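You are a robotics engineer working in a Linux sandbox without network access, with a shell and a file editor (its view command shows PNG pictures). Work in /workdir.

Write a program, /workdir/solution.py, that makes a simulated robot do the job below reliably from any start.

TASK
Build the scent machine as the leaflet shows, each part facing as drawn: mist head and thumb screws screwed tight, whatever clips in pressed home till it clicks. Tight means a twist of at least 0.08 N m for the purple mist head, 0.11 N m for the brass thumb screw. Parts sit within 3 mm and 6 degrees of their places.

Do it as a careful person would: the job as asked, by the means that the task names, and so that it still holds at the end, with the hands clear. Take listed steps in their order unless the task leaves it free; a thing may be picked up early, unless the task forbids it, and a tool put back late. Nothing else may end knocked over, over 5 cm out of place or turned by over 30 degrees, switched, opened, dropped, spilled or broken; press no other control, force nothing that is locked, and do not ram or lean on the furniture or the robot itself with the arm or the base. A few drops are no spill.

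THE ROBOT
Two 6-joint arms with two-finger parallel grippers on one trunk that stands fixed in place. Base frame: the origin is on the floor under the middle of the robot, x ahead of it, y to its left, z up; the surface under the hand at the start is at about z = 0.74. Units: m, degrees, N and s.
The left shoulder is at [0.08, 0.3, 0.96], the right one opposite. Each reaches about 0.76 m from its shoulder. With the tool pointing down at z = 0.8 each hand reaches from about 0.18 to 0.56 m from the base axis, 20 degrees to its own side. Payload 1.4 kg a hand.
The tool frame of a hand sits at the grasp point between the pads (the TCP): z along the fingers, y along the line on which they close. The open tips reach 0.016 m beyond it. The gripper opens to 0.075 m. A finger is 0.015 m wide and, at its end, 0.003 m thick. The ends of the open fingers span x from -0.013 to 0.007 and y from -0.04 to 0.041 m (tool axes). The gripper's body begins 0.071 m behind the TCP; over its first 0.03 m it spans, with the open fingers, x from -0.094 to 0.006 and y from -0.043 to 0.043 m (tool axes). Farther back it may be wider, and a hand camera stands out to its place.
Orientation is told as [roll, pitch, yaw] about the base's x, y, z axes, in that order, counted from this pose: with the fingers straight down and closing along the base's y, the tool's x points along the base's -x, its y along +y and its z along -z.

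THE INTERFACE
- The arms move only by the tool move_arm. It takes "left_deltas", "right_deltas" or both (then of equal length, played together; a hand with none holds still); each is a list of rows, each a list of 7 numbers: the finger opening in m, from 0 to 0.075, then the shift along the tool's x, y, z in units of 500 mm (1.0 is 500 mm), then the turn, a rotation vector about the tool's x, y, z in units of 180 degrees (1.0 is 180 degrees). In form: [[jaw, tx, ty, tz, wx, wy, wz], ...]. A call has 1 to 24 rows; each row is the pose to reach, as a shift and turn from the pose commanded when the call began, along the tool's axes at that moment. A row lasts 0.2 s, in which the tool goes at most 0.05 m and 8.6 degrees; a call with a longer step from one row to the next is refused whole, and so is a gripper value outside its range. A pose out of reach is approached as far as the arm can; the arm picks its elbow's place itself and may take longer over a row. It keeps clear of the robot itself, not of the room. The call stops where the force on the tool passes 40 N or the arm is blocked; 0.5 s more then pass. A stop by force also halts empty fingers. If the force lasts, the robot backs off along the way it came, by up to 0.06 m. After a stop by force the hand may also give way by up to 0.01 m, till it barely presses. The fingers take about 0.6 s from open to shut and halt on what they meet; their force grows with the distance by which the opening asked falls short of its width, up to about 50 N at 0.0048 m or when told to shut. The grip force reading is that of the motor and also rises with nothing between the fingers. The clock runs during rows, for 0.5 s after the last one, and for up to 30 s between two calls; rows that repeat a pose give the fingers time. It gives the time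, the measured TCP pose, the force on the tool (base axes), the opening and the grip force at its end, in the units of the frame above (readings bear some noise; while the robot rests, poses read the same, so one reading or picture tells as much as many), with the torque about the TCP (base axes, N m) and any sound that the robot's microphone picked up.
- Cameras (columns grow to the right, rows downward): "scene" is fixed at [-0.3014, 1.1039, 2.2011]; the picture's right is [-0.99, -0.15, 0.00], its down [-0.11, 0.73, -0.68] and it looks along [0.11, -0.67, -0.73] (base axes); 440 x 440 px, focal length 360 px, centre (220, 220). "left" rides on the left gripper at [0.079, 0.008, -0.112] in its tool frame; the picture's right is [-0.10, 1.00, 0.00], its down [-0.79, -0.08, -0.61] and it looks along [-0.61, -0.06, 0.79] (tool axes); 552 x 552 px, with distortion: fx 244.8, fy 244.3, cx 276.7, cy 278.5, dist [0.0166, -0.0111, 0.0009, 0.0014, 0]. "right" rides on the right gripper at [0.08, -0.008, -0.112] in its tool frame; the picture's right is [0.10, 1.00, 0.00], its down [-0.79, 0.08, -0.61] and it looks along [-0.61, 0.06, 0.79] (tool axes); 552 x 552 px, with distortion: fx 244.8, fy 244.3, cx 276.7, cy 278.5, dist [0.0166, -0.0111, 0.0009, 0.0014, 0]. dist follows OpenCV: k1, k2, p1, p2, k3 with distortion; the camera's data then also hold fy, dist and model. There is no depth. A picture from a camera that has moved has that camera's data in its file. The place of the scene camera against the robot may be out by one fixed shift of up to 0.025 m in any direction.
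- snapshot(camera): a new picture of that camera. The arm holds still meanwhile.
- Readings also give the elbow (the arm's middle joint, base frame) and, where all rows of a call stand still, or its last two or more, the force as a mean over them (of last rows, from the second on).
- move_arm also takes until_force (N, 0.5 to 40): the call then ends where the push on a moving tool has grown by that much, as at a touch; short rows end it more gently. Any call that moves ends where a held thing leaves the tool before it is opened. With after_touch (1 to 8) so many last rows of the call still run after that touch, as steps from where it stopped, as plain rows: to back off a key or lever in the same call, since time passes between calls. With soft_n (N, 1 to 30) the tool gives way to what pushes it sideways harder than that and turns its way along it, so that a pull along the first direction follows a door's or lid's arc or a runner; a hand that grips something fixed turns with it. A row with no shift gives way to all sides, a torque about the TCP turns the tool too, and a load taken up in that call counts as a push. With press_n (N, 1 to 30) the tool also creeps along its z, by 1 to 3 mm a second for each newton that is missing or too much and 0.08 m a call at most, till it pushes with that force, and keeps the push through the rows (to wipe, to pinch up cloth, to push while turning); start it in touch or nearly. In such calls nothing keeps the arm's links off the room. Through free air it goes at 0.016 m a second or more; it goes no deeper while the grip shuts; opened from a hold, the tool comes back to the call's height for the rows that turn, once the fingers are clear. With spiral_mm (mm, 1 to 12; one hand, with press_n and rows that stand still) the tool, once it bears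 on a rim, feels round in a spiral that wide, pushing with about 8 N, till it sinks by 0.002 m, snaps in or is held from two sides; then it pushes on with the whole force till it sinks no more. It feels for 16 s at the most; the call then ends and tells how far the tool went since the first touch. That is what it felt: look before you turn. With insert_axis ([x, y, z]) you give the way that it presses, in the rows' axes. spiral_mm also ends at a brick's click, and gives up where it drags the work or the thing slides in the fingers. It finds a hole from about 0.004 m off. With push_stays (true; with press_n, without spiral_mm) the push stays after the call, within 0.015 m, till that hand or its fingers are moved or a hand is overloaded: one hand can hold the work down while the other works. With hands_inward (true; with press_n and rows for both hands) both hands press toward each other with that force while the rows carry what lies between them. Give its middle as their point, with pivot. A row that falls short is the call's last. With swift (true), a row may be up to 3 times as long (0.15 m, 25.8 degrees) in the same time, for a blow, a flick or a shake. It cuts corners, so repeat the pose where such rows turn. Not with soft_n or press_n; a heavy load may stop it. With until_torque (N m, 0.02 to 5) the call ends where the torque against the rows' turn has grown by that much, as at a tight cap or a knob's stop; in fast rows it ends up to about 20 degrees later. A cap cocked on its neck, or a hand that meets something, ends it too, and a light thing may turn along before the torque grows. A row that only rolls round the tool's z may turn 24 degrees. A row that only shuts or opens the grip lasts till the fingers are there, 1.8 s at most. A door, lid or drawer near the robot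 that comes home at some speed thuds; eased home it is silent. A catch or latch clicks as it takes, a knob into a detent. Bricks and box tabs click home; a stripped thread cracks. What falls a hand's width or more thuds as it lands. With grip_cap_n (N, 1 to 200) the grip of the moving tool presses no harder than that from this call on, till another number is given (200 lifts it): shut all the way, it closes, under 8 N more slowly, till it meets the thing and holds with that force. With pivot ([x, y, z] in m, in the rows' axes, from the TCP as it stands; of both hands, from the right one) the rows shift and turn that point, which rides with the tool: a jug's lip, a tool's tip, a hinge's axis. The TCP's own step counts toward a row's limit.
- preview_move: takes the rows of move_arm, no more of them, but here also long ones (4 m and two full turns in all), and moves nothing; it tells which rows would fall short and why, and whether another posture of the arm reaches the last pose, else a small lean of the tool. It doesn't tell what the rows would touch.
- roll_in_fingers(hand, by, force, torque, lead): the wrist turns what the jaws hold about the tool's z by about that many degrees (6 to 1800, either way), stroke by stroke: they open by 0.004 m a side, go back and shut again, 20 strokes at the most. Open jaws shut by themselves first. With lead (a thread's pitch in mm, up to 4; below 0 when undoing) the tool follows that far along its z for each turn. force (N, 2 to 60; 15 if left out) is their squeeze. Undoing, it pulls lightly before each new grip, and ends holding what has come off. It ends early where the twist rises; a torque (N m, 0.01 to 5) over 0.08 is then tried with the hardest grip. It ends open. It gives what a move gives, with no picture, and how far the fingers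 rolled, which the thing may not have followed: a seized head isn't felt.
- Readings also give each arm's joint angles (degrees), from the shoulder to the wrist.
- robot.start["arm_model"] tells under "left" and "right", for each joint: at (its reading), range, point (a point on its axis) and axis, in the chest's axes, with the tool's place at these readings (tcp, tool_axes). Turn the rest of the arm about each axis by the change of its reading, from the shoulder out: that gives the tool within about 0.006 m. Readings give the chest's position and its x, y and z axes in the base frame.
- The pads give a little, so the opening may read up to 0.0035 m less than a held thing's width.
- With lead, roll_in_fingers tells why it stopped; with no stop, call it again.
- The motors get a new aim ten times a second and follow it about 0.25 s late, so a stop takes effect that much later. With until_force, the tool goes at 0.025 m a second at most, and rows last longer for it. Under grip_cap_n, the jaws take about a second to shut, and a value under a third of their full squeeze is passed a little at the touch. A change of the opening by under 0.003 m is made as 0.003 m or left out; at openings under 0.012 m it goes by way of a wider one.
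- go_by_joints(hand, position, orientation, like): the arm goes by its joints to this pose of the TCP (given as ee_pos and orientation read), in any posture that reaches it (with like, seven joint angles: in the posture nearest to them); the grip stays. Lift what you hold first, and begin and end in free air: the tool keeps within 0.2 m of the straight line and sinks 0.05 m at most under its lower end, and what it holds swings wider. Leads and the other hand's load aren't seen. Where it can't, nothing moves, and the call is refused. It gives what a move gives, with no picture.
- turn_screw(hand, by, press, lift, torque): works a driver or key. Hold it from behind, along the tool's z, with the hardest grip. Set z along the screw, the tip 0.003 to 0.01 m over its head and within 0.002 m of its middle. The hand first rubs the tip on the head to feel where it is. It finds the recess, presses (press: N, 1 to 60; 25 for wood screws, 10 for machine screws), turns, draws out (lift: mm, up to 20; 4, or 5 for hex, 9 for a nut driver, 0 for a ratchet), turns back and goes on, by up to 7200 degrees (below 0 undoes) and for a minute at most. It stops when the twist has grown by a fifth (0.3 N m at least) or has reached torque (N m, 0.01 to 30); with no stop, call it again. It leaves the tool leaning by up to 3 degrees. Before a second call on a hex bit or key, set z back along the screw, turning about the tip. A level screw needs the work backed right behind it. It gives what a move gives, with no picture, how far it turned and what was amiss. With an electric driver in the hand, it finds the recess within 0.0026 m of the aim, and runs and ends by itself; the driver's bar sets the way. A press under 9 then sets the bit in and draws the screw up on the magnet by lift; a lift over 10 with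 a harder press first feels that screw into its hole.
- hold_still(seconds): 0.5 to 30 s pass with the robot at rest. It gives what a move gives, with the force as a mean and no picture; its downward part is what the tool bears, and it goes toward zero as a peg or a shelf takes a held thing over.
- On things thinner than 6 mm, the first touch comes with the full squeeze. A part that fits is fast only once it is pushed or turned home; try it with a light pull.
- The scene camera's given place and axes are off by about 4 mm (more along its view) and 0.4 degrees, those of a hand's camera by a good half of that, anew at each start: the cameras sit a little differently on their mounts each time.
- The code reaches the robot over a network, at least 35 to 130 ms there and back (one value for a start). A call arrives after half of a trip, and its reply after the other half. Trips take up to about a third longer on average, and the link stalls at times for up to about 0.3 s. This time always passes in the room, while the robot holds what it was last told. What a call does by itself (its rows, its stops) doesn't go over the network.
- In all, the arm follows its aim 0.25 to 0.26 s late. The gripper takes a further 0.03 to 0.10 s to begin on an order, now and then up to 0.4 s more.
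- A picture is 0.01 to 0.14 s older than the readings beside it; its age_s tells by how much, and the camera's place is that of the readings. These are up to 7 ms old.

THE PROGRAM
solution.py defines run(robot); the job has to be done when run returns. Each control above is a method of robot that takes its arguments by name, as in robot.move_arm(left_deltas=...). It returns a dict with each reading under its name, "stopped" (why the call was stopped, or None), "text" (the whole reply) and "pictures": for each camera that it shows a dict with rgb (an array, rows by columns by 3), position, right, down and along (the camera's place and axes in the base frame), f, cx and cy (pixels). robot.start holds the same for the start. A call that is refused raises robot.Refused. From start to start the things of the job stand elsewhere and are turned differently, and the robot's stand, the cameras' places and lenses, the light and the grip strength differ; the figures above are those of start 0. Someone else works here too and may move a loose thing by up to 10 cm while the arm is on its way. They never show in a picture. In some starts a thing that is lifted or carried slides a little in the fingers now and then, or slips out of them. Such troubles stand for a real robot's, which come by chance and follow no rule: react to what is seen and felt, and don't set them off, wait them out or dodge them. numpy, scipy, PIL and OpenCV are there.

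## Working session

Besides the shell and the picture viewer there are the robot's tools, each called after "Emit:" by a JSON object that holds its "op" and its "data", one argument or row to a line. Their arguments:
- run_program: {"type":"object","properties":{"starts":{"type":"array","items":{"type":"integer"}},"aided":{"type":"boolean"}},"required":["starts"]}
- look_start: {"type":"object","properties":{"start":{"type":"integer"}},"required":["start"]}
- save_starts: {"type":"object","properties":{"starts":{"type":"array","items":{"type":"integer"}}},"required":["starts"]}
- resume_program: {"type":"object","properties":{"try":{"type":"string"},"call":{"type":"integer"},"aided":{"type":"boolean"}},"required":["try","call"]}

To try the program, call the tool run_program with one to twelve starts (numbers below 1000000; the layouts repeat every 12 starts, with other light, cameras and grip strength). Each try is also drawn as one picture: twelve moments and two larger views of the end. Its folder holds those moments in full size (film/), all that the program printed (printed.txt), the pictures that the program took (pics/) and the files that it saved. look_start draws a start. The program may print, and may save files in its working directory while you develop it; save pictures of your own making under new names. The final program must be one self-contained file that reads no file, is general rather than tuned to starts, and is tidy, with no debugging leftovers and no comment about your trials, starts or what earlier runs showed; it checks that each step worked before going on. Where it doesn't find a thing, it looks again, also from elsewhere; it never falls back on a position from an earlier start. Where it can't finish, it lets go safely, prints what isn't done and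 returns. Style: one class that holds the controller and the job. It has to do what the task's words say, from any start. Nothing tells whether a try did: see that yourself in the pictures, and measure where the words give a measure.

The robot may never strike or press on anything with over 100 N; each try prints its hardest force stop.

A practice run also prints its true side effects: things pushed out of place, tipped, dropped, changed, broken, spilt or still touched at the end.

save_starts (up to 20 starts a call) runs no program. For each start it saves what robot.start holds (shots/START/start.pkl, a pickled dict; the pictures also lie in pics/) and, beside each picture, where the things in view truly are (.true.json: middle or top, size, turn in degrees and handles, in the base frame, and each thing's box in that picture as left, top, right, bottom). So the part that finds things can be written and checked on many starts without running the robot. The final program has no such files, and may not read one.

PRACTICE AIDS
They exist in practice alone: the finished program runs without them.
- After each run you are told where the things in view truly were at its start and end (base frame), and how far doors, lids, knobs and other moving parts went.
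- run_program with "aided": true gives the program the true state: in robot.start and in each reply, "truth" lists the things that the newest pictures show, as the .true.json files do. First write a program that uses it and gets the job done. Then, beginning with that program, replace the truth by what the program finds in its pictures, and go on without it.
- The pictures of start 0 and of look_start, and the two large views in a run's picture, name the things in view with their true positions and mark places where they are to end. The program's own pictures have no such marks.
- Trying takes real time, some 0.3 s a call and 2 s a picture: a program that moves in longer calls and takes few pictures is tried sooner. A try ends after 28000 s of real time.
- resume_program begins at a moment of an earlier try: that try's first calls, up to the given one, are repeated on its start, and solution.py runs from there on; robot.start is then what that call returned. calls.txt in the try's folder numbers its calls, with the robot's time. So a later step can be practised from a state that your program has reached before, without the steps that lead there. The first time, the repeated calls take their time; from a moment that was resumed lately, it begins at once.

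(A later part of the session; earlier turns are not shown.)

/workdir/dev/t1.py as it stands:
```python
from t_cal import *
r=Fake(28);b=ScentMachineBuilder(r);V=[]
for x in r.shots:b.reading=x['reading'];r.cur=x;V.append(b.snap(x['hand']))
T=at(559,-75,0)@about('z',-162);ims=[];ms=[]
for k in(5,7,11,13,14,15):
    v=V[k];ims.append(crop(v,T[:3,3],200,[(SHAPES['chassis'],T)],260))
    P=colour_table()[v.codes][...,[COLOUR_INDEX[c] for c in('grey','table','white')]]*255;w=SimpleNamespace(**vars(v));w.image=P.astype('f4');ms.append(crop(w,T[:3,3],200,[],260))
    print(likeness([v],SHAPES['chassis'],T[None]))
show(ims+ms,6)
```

```bash
cd /workdir; ls; ls src dev; wc -l src/*.py; cat solution.py; cat /tmp/t1.py
```

```text
dev
pics
runs
shots
solution.py
src
src_047
start0
dev:
__pycache__
base.py
build.py
cal24.pkl
cal25.pkl
cal26.pkl
cal27.pkl
cal28.pkl
cal29.pkl
cal30.pkl
cal31.pkl
cal32.pkl
cal33.pkl
cal34.pkl
cal35.pkl
calib0.py
card.py
ch2.pkl
collect.py
cr.py
devrun.py
ed.py
edges.py
eng.py
face.py
fitch.py
fitch2.py
fitch3.py
fitch4.py
fitcover.py
fitfinger.py
fitfinger2.py
fitparts.py
fittray.py
found36.pkl
found37.pkl
found38.pkl
found39.pkl
found40.pkl
found41.pkl
found42.pkl
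found43.pkl
found44.pkl
found45.pkl
found46.pkl
found47.pkl
found48.pkl
found49.pkl
found50.pkl
found51.pkl
found52.pkl
found53.pkl
geo0.py
ins.py
kin0.py
leaf.py
lg.py
look2.py
look3.py
main.py
maps.py
mont.py
mp.py
off.py
parts24.pkl
parts25.pkl
parts26.pkl
parts27.pkl
parts28.pkl
parts29.pkl
parts30.pkl
parts31.pkl
parts32.pkl
parts33.pkl
parts34.pkl
parts35.pkl
parts36.pkl
parts37.pkl
parts38.pkl
parts39.pkl
parts40.pkl
parts41.pkl
raw.py
rv.py
show_truth.py
sn.py
src_041
st.py
stiff.pkl
stiff.py
t1.py
t2.py
t3.py
t4.py
t5.py
t_cal.py
t_find.py
t_noz.py
t_plan.py
t_reg.py
truth.py
tw.py
vw.py
why.py
zoom.py

src:
a_geom.py
b_shapes.py
c_vision.py
d_search.py
e_plan.py
f_grasp.py
m_class.py
n_see.py
o_move.py
p_survey.py
q_handle.py
r_job.py
   292 src/a_geom.py
    97 src/b_shapes.py
   118 src/c_vision.py
   300 src/d_search.py
   119 src/e_plan.py
   111 src/f_grasp.py
    74 src/m_class.py
   280 src/n_see.py
   166 src/o_move.py
   154 src/p_survey.py
   400 src/q_handle.py
   451 src/r_job.py
  2562 total
import sys;sys.path.insert(0,'/workdir/dev')
from devrun import *
import inspect,textwrap
def run(robot):
    n=int(os.getcwd().split('start')[-1]);b=Dev(Spy(robot))
    if n in (61,66,68):
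        d={};exec(textwrap.dedent(inspect.getsource(ScentMachineBuilder.tighten)).replace("product(SIDE, (0, 6, 12))","product(SIDE, (12,))"),vars(main),d);Dev.tighten=d['tighten']
    for p in b.parts:
        if (n,p.kind) in ((62,'strap'),(67,'wheel')):p.misfits=1
    b.go(-1,99)
import sys;sys.path.insert(0,'/workdir/dev')
from devrun import *
for n in sys.argv[1:]:
    b=restore('/workdir/runs/%s/ck_s17.pkl'%n);part=b.parts[-1];step=STEPS[-1];g=grasps_of('nozzle')
    print(n,'chassis',step_between(np.eye(4),b.chassis.T),'nozzle',part.T[:3,3],'place',(b.chassis.T@step.place)[:3,3])
    part.T=levelled(part.T,9.5 if part.T[2,3]<13 else 15.5)
    tilt=np.round(slope(-g.poses[:,:3,2]))*np.sign(g.poses[:,2,0]+1e-6)
    goals=(at(z=np.array([0,1]))[:,None]@b.chassis.T@step.place@part.turns).reshape(-1,4,4)
    for hand in SIDE:
        th=b.offers(hand,part,goals,[(4,0),(2,.5)],0,1,rise=step.rim+38);he=b.ways_to_take(part,False)[hand]
        for name,o in (('here',he),('there',th)):
            print(hand,name,{t:round((o.cost+g.prices)[tilt==t].min(),1) for t in sorted(set(tilt)) if np.isfinite(o.cost[tilt==t].min())})
```

```bash
cd /workdir; cat src/r_job.py
```

```text
    # ------------------------------------------------------------ fitting a part

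    def plan_return(self, hand, part, first, prices, last):
        """The cheapest way to turn a part by passing it to the other hand and back: its cost, first grasp and passes."""
        grasps = grasps_of(part.kind)
        fingers = grasps.poses[:, :3, 2]
        untried = prices + 2 * (fingers @ fingers[[first.argmin(), last.argmin()]].T).max(1)
        for _ in range(16):
            away = np.add(*apart(grasps.poses, grasps.poses[untried.argmin()]))
            between = np.where(away < 12, prices, np.inf)
            back = self.plan_handover(OTHER[hand], part, grasps, between, last)
            between = np.where(np.arange(len(prices)) == (back and back.first), 0, np.inf)
            out = back and self.plan_handover(hand, part, grasps, first, between)
            if out:
                return out.cost + back.cost + 2 * HANDOVER_PRICE, hand, out.first, [prices + away / 3, last], None
            untried[away < 25] = np.inf
        return np.inf, hand, 0, None, None

    def plan_relay(self, hand, part, first, last):
        """Ways to stand a part where the other hand can take it: for each, its cost, first grasp and spot."""
        for *spot, _ in self.free_spots(part, [420, 0])[:10]:
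            T = at(*spot) @ at(z=-part.shape.corners[:, 2].min()) @ ROUND
            down, up = (prices + self.offers(h, part, T, [(8, 0), (4, 0.8)], upright=3).cost
                        for h, prices in ((hand, first), (OTHER[hand], last)))
            yield down.min() + up.min() + RELAY_PRICE, hand, down.argmin(), None, T

    def plan_install(self, part, step, shake):
        """The cheapest way to get a part into its place: the hand that takes it, its grasp, and the passes.

        Each pass to the other hand is given by the prices of that hand's grasps. The passes are
        None where the part is only taken up, to be laid down, on that spot if one is given, and taken anew.
        """
        def cheapest():
            return min(plans, key=lambda plan: plan[0])

        grasps, turns, lifts = grasps_of(part.kind), part.turns, np.unique([0, step.drop])
        prices = grasps.prices + shake * self.rng.random(len(grasps.prices))
        goals = (at(z=lifts)[:, None] @ self.chassis.T @ step.place @ turns).reshape(-1, 4, 4)
        early = np.repeat(lifts > 0, len(turns)) * (1.8 if step.pushes else 0.3)
        there = {hand: self.offers(hand, part, goals, [(4, 0), (2, 0.5)], early, 1 + 10 * step.twist, rise=step.rim + 38)
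                 for hand in SIDE}
        last = {hand: prices + there[hand].cost for hand in SIDE}
        for bold in (False, True):
            here, plans = self.ways_to_take(part, bold), []
            first = {hand: prices + here[hand].cost for hand in SIDE}
            for hand in SIDE:
                direct = first[hand] + there[hand].cost
                plans.append((direct.min(), hand, direct.argmin(), [], None))
                plans.append((first[hand].min() + 20, hand, first[hand].argmin(), None, None))
            for hand in SIDE if part.kind in STUBBY and part.T[2, 2] > 0.9 else ():
                if first[hand].min() + last[OTHER[hand]].min() + RELAY_PRICE < cheapest()[0]:
                    plans += self.plan_relay(hand, part, first[hand], last[OTHER[hand]])
            for hand in SIDE if part.kind not in HEAVY else ():
                if first[hand].min() + last[OTHER[hand]].min() + HANDOVER_PRICE < cheapest()[0]:
                    passing = self.plan_handover(hand, part, grasps, first[hand], last[OTHER[hand]])
                    if passing:
                        plans.append((passing.cost + HANDOVER_PRICE, hand, passing.first, [last[OTHER[hand]]], None))
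                if first[hand].min() + last[hand].min() + 3 * HANDOVER_PRICE < cheapest()[0]:
                    plans.append(self.plan_return(hand, part, first[hand], prices, last[hand]))
            cost, hand, g, passes, spot = cheapest()
            if cost < 8:
                break
        self.note("plan", part.kind, cost, "bold" * bold, hand, passes and len(passes) if spot is None else spot[0, :2, 3], grasps.widths[g], grasps.poses[g][:3, 3], "tilts", slope(-here[hand].tool[g][:3, 2]), slope(-there[hand].tool[g][:3, 2]), "z", there[hand].pose[g][2, 3], [round(p[0], 1) for p in plans])  #DBG
        return SimpleNamespace(cost=cost, hand=hand, g=g, passes=passes, spot=spot, here=here[hand], there=there,
                               stand=self.chassis.T)

    def install(self, part, step, shake):
        """Picks a part up, passes it from hand to hand if need be, and lowers it into its place."""
        plan = self.plan_install(part, step, shake)
        hand, g, drift = plan.hand, plan.g, np.eye(4)
        if not np.isfinite(plan.cost):
            raise Trouble("there is no way to take the " + part.kind)
        if part is self.cover and plan.passes is not None:  # once it is held, the cover hides the chassis
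            self.travel(hand, at(z=45) @ plan.there[hand].tool[g], JAW_OPEN)
            self.register(hand, 5)
            self.register(hand)
            drift = self.drift[hand]
        self.pick(hand, part, plan.here, g)
        if plan.passes is None:
            self.put_down(hand, plan.spot)
            raise Trouble("the %s has to be taken in another way" % part.kind)
        for prices in plan.passes:
            g, hand = self.hand_over(hand, part, prices), OTHER[hand]
        place = inv(plan.stand) @ plan.there[hand].pose[g]
        place[2, 3], part.turned = step.place[2, 3], 0.0
        self.seat(hand, part, step, place, plan.there[hand].jaw[g], drift)

    def seat(self, hand, part, step, place, jaw, drift):
        """Brings the held part over its place on the chassis, feels it in, pushes it home if it clips and lets go."""
        def over(lift):
            return at(z=lift) @ self.chassis.T @ place @ inv(part.grip)

        def look(doubt):
            self.check_held(hand, self.view_from(hand) if part is self.cover else self.register(hand, doubt))

        def fits_at(lift):
            T = at(z=lift) @ self.chassis.T @ place @ part.turns @ inv(part.grip)
            return np.isfinite(self.strain(hand, T, step.rim, 0) + crowding(self.room(), T, part.width, 2))

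        def come_over():
            self.travel(hand, over(step.rim + 32))
            self.drift[hand] = drift
            look(5)

        come_over()
        aside, pushes = np.zeros(2), 0
        for attempt in range(5):
            fitting = fits_at(step.drop + 3)
            if not fitting.any():
                raise Trouble("the %s cannot be put in as it is held" % part.kind)
            if not fitting[0]:
                place = place @ min(part.turns[fitting], key=lambda turn: apart(turn, np.eye(4))[1])
                come_over()
            self.steer(hand, over(step.rim + 10))
            for _ in range(2):
                look(1)
                self.settle(hand, at(*aside) @ over(step.rim + 5), 0.6, 5)
            self.true(part.kind)  #DBG
            if step.kind == "screw":
                self.touch_beside(hand, part, step)
                self.settle(hand, at(*aside) @ over(step.rim + 4), 0.6, 5)
                self.true(part.kind)  #DBG
            grip = part.grip
            went_in = self.edge_in(hand, part, step, place) if step.tip else self.feel_in(hand, part, step)
            if went_in and pushes < step.pushes and fits_at(1)[0]:
                went_in, pushes = self.push_home(hand, part.grip[:3, 3]), pushes + 1
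            if went_in:
                self.let_go(hand, jaw)
                return
            self.relax(hand)
            self.lift_out(hand, step.rim + 20 - self.lift_of(hand, step))
            look(4)
            # Where the rim has tipped the part in the fingers, the next try goes toward its lower side.
            tipped = step_between(self.tool(hand) @ grip, part.T)[3:5]
            aside = tipped[::-1] * [1, -1] if norm(tipped) > 4 else self.rng.normal(size=2) * (attempt > 0)
            aside = 1.2 * unit(aside)
        part.misfits = part.kind == "wheel"
        raise Trouble("the %s does not go in" % part.kind)

    def lift_of(self, hand, step):
        """How far the held part is above its place."""
        self.note("lift", step_between(self.chassis.T @ step.place, self.tool(hand) @ self.held[hand].grip)[:3])  #DBG
        return (self.tool(hand) @ self.held[hand].grip)[2, 3] - step.place[2, 3]

    def gauge(self, hand, part, step):
        """Corrects the grip on a part that bears on its rim, along the line of sight: the camera judges distance worst."""
        sight = unit(self.mount[hand][:3, 3] - part.grip[:3, 3])
        error = np.clip(step.rim - self.lift_of(hand, step), -5, 5) * (self.tool(hand)[2, :3] @ sight)
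        part.grip, part.gripped = (at(*error * sight) @ grip for grip in (part.grip, part.gripped))

    def touch_beside(self, hand, part, step):
        """Touches the cover beside a hole with the held part, to learn at what height the hole begins."""
        start = at(*9 * unit((self.chassis.T - part.T)[:2, 3])) @ self.tool(hand)
        self.steer(hand, start)
        self.touch_down(hand)
        self.gauge(hand, part, step)
        self.drift[hand] = at(z=step.rim - self.lift_of(hand, step)) @ self.drift[hand]
        self.relax(hand)
        self.slide(hand, at(z=6) @ self.tool(hand), 3.0)

    def feel_in(self, hand, part, step):
        """Lowers the held part onto its peg or into its hole, feeling round if need be; tells whether it went in."""
        low = max(step.rest, step.drop)
        for _ in range(3):
            self.touch_down(hand)
            self.bear_down(hand, self.tool(hand), 7, part.grip[:3, 3])
            if self.clicks or self.lift_of(hand, step) < step.rest + 0.2 * min(step.rim - step.rest, 13):
                return True
            down = -self.tool(hand)[2, :3]
            self.send(hand, np.array([self.aim[hand]] * 6), press_n=7, spiral_mm=6, insert_axis=down.tolist())
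            sank, lift = self.reading["stopped"], self.lift_of(hand, step)
            self.relax(hand)
            if not sank or lift < low + 5:
                return lift < low + (5 if sank else 0.3 * min(step.rim - low, 13))
        return False

    def edge_in(self, hand, part, step, place):
        """Lowers the held part into its pocket, one end first where it meets the rim; tells whether it went in."""
        low = max(step.rest, step.drop) + 2 * (part is self.cover)
        self.touch_down(hand)
        lift = self.lift_of(hand, step)
        if self.clicks or lift < low + 0.25 * min(step.rim - low, 13):
            return True
        if part is not self.cover:
            self.gauge(hand, part, step)
        for _ in range(3):
            before = self.lift_of(hand, step)
            self.dip_and_slide(hand, part, place, step.tip)
            self.touch_down(hand)
            lift = self.lift_of(hand, step)
            if self.clicks or lift < low + 4.5 or lift > before - 5:
                break
        return self.clicks or lift < low + 4.5

    def dip_and_slide(self, hand, part, place, tip):
        """Tips the held part, sweeps its low end sideways till that dips in, slides it up to the end and levels it."""
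        def end_at(side):
            corners = apply(place, part.shape.corners)
            return at(side * (side * corners[:, 0]).max(), place[1, 3], corners[:, 2].min())

        def poses(side, along, across, swivel, tip, lift=0.0):
            end, middle = end_at(side), at(*place[:3, 3])
            lift += (self.tool(hand) @ part.grip @ inv(place) @ end - end)[2, 3]
            return (self.chassis.T @ at(inward * side * along, across, lift) @ end @ about("y", side * tip) @ inv(end)
                    @ middle @ about("z", swivel) @ inv(middle) @ place @ inv(part.grip))

        def price(side):
            T = poses(side, np.array([-short, 2]), 0, 0, tip)
            hemmed_in = np.minimum(crowding(self.room(), T, part.width), 4)
            return (self.strain(hand, T, 10, 0) + hemmed_in).max() + 1.5 * self.rng.random()

        def wave(count, rows):
            return np.sin(2 * np.pi * count * np.arange(1, rows + 1) / rows)

        inward, short = (-1, 6) if part is self.cover else (1, 4.5)
        side = min((-1, 1), key=price)
        point = (part.grip @ inv(place) @ end_at(side))[:3, 3]
        start = poses(side, -short, 0, 0, tip, 5)
        self.slide(hand, at(z=5) @ self.tool(hand), 4.0)
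        self.steer(hand, start, 3.0)
        self.settle(hand, start, 1.0, 2)
        self.touch_down(hand)
        self.note("dip", side, step_between(self.chassis.T @ place, self.tool(hand) @ part.grip))  #DBG
        for along, across, swivel, tips in (
                (-short, wave(1.5, 47) * np.linspace(short + 6, short, 47), 0, tip),
                (np.linspace(-short, 9, 23), 3 * wave(3, 23), 1.5 * wave(2, 23), tip),
                (np.linspace(9, 3, 16), 2 * wave(1, 16), wave(2, 16), np.linspace(tip, 0, 16))):
            self.lean(hand, poses(side, along, across, swivel, tips), 4, point)
            self.note("slid", step_between(self.chassis.T @ place, self.tool(hand) @ part.grip))  #DBG
        self.relax(hand)

    def push_home(self, hand, point):
        """Pushes down ever harder till there is a click, unless the tool slides off; tells whether it clicked."""
        start = self.tool(hand)
        for force in (13, 19, 25, 31):
            if self.clicks or apart(start, self.tool(hand))[0] > 14:
                break
            try:
                self.bear_down(hand, start, force, point)
            except Trouble:  # the robot ends a push that it takes for a collision
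                self.relax(hand)
                break
        return self.clicks > 0

    def is_in(self, part, step):
        """Looks from two sides whether a part sits in its place, and notes it if so."""
        part.place = None
        if part.T is None or norm((part.T - self.chassis.T @ step.place)[:2, 3]) > 15:
            return False
        places = step.place @ SYMMETRY[part.kind]
        place = places[apart(self.chassis.T @ places, part.T)[1].argmin()]
        hand, views = min(SIDE, key=self.parked.get), []
        for _ in range(2):
            T = self.viewpoint(hand, (self.chassis.T @ place)[:3, 3] + [0, 0, 6 + 45 * (part is self.cover)], views, 140, part)
            if T is not None:
                self.travel(hand, T, JAW_OPEN)
            before = self.chassis.T
            view = self.view_from(hand) if part is self.cover else self.register(hand, 3)
            for earlier in views:
                earlier.T = self.chassis.T @ inv(before) @ earlier.T
            views.append(view)
        goal = self.chassis.T @ place
        fits = [self.judge(part, views, at(z=lift) @ goal, spread([1.5, 1.5, 2.5], 3))
                for lift in np.arange(0, min(step.rim, 16) + 1, 3.5)]
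        if part is not self.cover:
            for tip in (12, 0), (-12, 0), (0, 12), (0, -12):
                fits.append(self.judge(part, views, nudged(goal, [0, 0, 5, *tip, 0]), spread(3, 5)))
                fits[-1].merit -= 0.04
            fits.append(self.refit(part, views, at(z=4) @ goal, spread(3, 8)))
            fits[-1].merit -= 0.04
        fit = max(fits, key=lambda fit: fit.merit)
        off, part.T = step_between(goal, fit.T), fit.T
        if len(part.turns) > 8:
            axis = goal[:3, 0 if part.kind == "cell" else 2]
            off[3:] -= axis * (axis @ off[3:])
        self.note("is_in", part.kind, fit.merit, fit.support, off)  #DBG
        self.true(part.kind)  #DBG
        for view in views: self.picture(view, part, fit.T, "in")  #DBG
        shift, turn, lift = (6, 2, 8) if part is self.cover else (3, 7, step.rest + 2.5)
        if fit.merit > LIKELY and norm(off[:2]) < shift and norm(off[3:]) < turn and off[2] < lift:
            part.T, part.place, part.lift = goal, place, off[2]
        return part.place is not None

    def press(self, part):
        """Presses a part home with the shut fingertips, till it clicks."""
        yaw, pitch = (a.ravel() for a in np.meshgrid(np.arange(0, 360, 15), (0, 15, 30, -15)))
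        top = apply(part.place, part.shape.corners)[:, 2].max() + max(part.lift, 0)
        poses = at(*part.place[:2, 3], top) @ about("z", yaw) @ about("y", -pitch) @ DOWN @ at(np.where(pitch > 0, 3, -1), 0, -16)
        T = self.chassis.T @ poses
        across = 2 * np.abs(poses[:, 0, 0]) * (part.kind in ("cell", "card"))
        price = crowding(self.room(part), at(z=1) @ T, 0) + across + np.abs(pitch) / 20 + 0.3 * self.rng.random(len(T))
        cost = {hand: price + self.strain(hand, T) + self.parked[hand]
                + np.abs(self.reach(hand, T)[0] - self.joints(hand)).max(1) / 200 for hand in SIDE}
        hand = min(SIDE, key=lambda hand: cost[hand].min())
        pose = poses[cost[hand].argmin()]
        self.set_jaw(hand, 0, grip_cap_n=15)
        self.travel(hand, at(z=25) @ self.chassis.T @ pose)
        self.register(hand, 4)
        self.steer(hand, at(z=9) @ self.chassis.T @ pose)
        self.register(hand)
        self.settle(hand, at(z=5) @ self.chassis.T @ pose, 0.8, 5)
        self.touch_down(hand)
        self.note("touched", step_between(self.chassis.T @ pose, self.tool(hand)))  #DBG
        if (self.tool(hand) - self.chassis.T @ pose)[2, 3] > -12:
            self.push_home(hand, np.array([0, 0, 16.0]))
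        self.relax(hand)
        self.slide(hand, at(z=25) @ self.tool(hand))
        if not self.clicks:
            raise Trouble("the %s did not click" % part.kind)

    def twist(self, hand, part, angles, torque):
        """Turns a gripped part clockwise through these angles; tells whether that much torque stopped it."""
        self.relax(hand)
        start = self.tool(hand)
        axis = at(*apply(start, np.array([[PAD, 0, 12]]))[0])
        poses = at(z=-np.minimum(angles / 7.5, 4)) @ axis @ about("z", -angles) @ inv(axis) @ start
        self.send(hand, self.command(hand, poses), until_torque=torque)
        stopped = "torque" in (self.reading["stopped"] or "")
        part.turned += apart(start, self.tool(hand))[1]
        self.note("turned", apart(start, self.tool(hand))[1], self.tool(hand)[2, 3] - part.T[2, 3], self.reading[hand + "_torque"])  #DBG
        self.relax(hand)
        return stopped

    def tighten(self, part, step):
        """Screws a part in, half a turn at a time, till it holds more than its twist in two grips running.

        Far from the shoulder, the hand leans. A part that is all the way down, and still lets the
        hand go round, slips in the fingers, which takes more than its twist too.
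        """
        def arc(hand, lean):
            T = at(*part.T[:3, 3] + [0, 0, z - 12]) @ about("z", -np.arange(0, 720, 7.5)) @ DOWN
            T = T @ about("y", -lean) @ at(-PAD, 0, -12)
            q, spare = self.reach(hand, T)
            runs = np.array([np.cumprod(spare[k:k + 24] > 5).sum() for k in range(48)])
            k = np.argmax(runs - np.abs(SIDE[hand] * q[:48, 5] - 88) / 1000)
            return T[k:k + runs[k]], runs[k] - lean / 3 + np.min(spare[k:k + max(runs[k], 1)], initial=16) / 4

        z, width, force = KNURLS[part.kind]
        hand, lean = max(product(SIDE, (0, 6, 12)), key=lambda way: arc(*way)[1])
        T, stopped, firm = arc(hand, lean)[0], False, 0
        self.note("arc", hand, lean, len(T), [round(arc(hand, a)[1], 1) for a in (0, 6, 12)])  #DBG
        if len(T) < 7:
            raise Trouble("the %s is too far off to be turned" % part.kind)
        self.travel(hand, at(z=25) @ T[0], width + 14)
        self.register(hand, 5)
        for _ in range(int(step.thread / 7.5 / (len(T) - 1)) + 10):
            self.register(hand)
            T, to_go = arc(hand, lean)[0], step.thread - part.turned
            if len(T) < 6:
                break
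            self.steer(hand, T[0], 3)
            self.settle(hand, T[0], 1.0)
            self.shut(hand, part, width, force)
            # The joints' friction may stop a brisk stroke, so only slow ones count as a test.
            slow = stopped or -70 < to_go < 35
            angles = np.arange(1, 25) * 1.5 if slow else np.arange(1, len(T)) * 7.5
            angles = angles[slow | (to_go < 0) | (angles < to_go - 15)]
            stopped = self.twist(hand, part, angles, (1.8 if slow else 1.15) * step.twist)
            firm = firm + 1 if slow and stopped else 0
            self.set_jaw(hand, width + 14)
            if firm == 2 or part.turned > step.thread + 400:
                break
            self.play(hand, self.command(hand, at(z=3) @ T[apart(T, self.tool(hand))[1].argmin()::-1]))
        self.slide(hand, at(z=30) @ self.tool(hand))
        beyond = part.turned - step.thread
        if not (self.is_in(part, step) and part.lift < (2 if beyond > -60 else 0.3) and (firm == 2 or beyond > 400)):
            raise Trouble("the %s is not tight" % part.kind)

    # ------------------------------------------------------------ the job

    def next_part(self, kind):
        """A loose part of this kind, freshly located; of several, the least tried, and then the highest."""
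        if kind == "cover":
            self.locate_large(self.cover)
            return self.cover
        loose = [part for part in self.parts if part.kind == kind and part.place is None]
        part = min(loose, key=lambda part: (np.inf, 0) if part.T is None else (
            len(part.tries) * (beside_chassis(self.chassis.T, part) > 0), -part.T[2, 3]))
        self.locate(part)
        if kind in ("strap", "wheel") and part.misfits:  # these go on one way up only
            part.T, part.misfits = part.T @ OVER[1], 0
        part.tries.append(part.T)
        return part

    def complete(self, step):
        """Carries out one step of the leaflet, starting over from what is seen whenever something goes wrong."""
        part, presses = None, 0
        for attempt in range(14):
            try:
                if attempt:
                    self.recover()
                if part and self.is_in(part, step) and presses > 1 and (part.lift > 2 or step.kind == "strap"):
                    part.place, part.misfits = None, part.lift <= 2
                if part is None or part.place is None:
                    part, presses = self.next_part(step.kind), 0
                    self.install(part, step, 0.4 * min(attempt, 6))
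                    if not self.is_in(part, step):
                        raise Trouble("the %s does not sit in its place" % step.kind)
                if step.clips and not self.clicks:
                    presses += 1
                    self.press(part)
                if step.twist:
                    self.tighten(part, step)
                return
            except MISHAPS as trouble:
                self.note("TROUBLE", trouble, "" if isinstance(trouble, Trouble) else "EXC " + __import__("traceback").format_exc()[-700:])  #DBG
                print("Starting over, since %s." % trouble)
        raise Trouble("the %s could not be fitted" % step.kind)

    def prepare(self):
        """Takes stock and, if it can, brings the chassis within easy reach."""
        self.take_stock()
        for attempt in range(3):
            try:
                if attempt:
                    self.recover()
                return self.bring_chassis()
            except MISHAPS as trouble:
                self.note("TROUBLE", trouble)  #DBG
                print("Starting over, since %s." % trouble)
        self.recover()

    def stand_clear(self):
        """Takes both hands away from the work, empty."""
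        for attempt in range(3):
            try:
                if attempt or any(self.held.values()):
                    self.machine_known = True
                    self.recover()
                for hand in sorted(SIDE, key=self.parked.get):
                    self.park(hand)
                return
            except MISHAPS as trouble:
                print("Standing clear again, since %s." % trouble)

    def build(self):
        todo = list(STEPS)
        try:
            self.prepare()
            while todo:
                self.complete(todo[0])
                todo.pop(0)
            print("The scent machine is built.")
        except MISHAPS as trouble:
            print("Giving up, since %s. Not done: %s." % (trouble, ", ".join(step.kind for step in todo)))
        self.stand_clear()


def run(robot):
    ScentMachineBuilder(robot).build()
```

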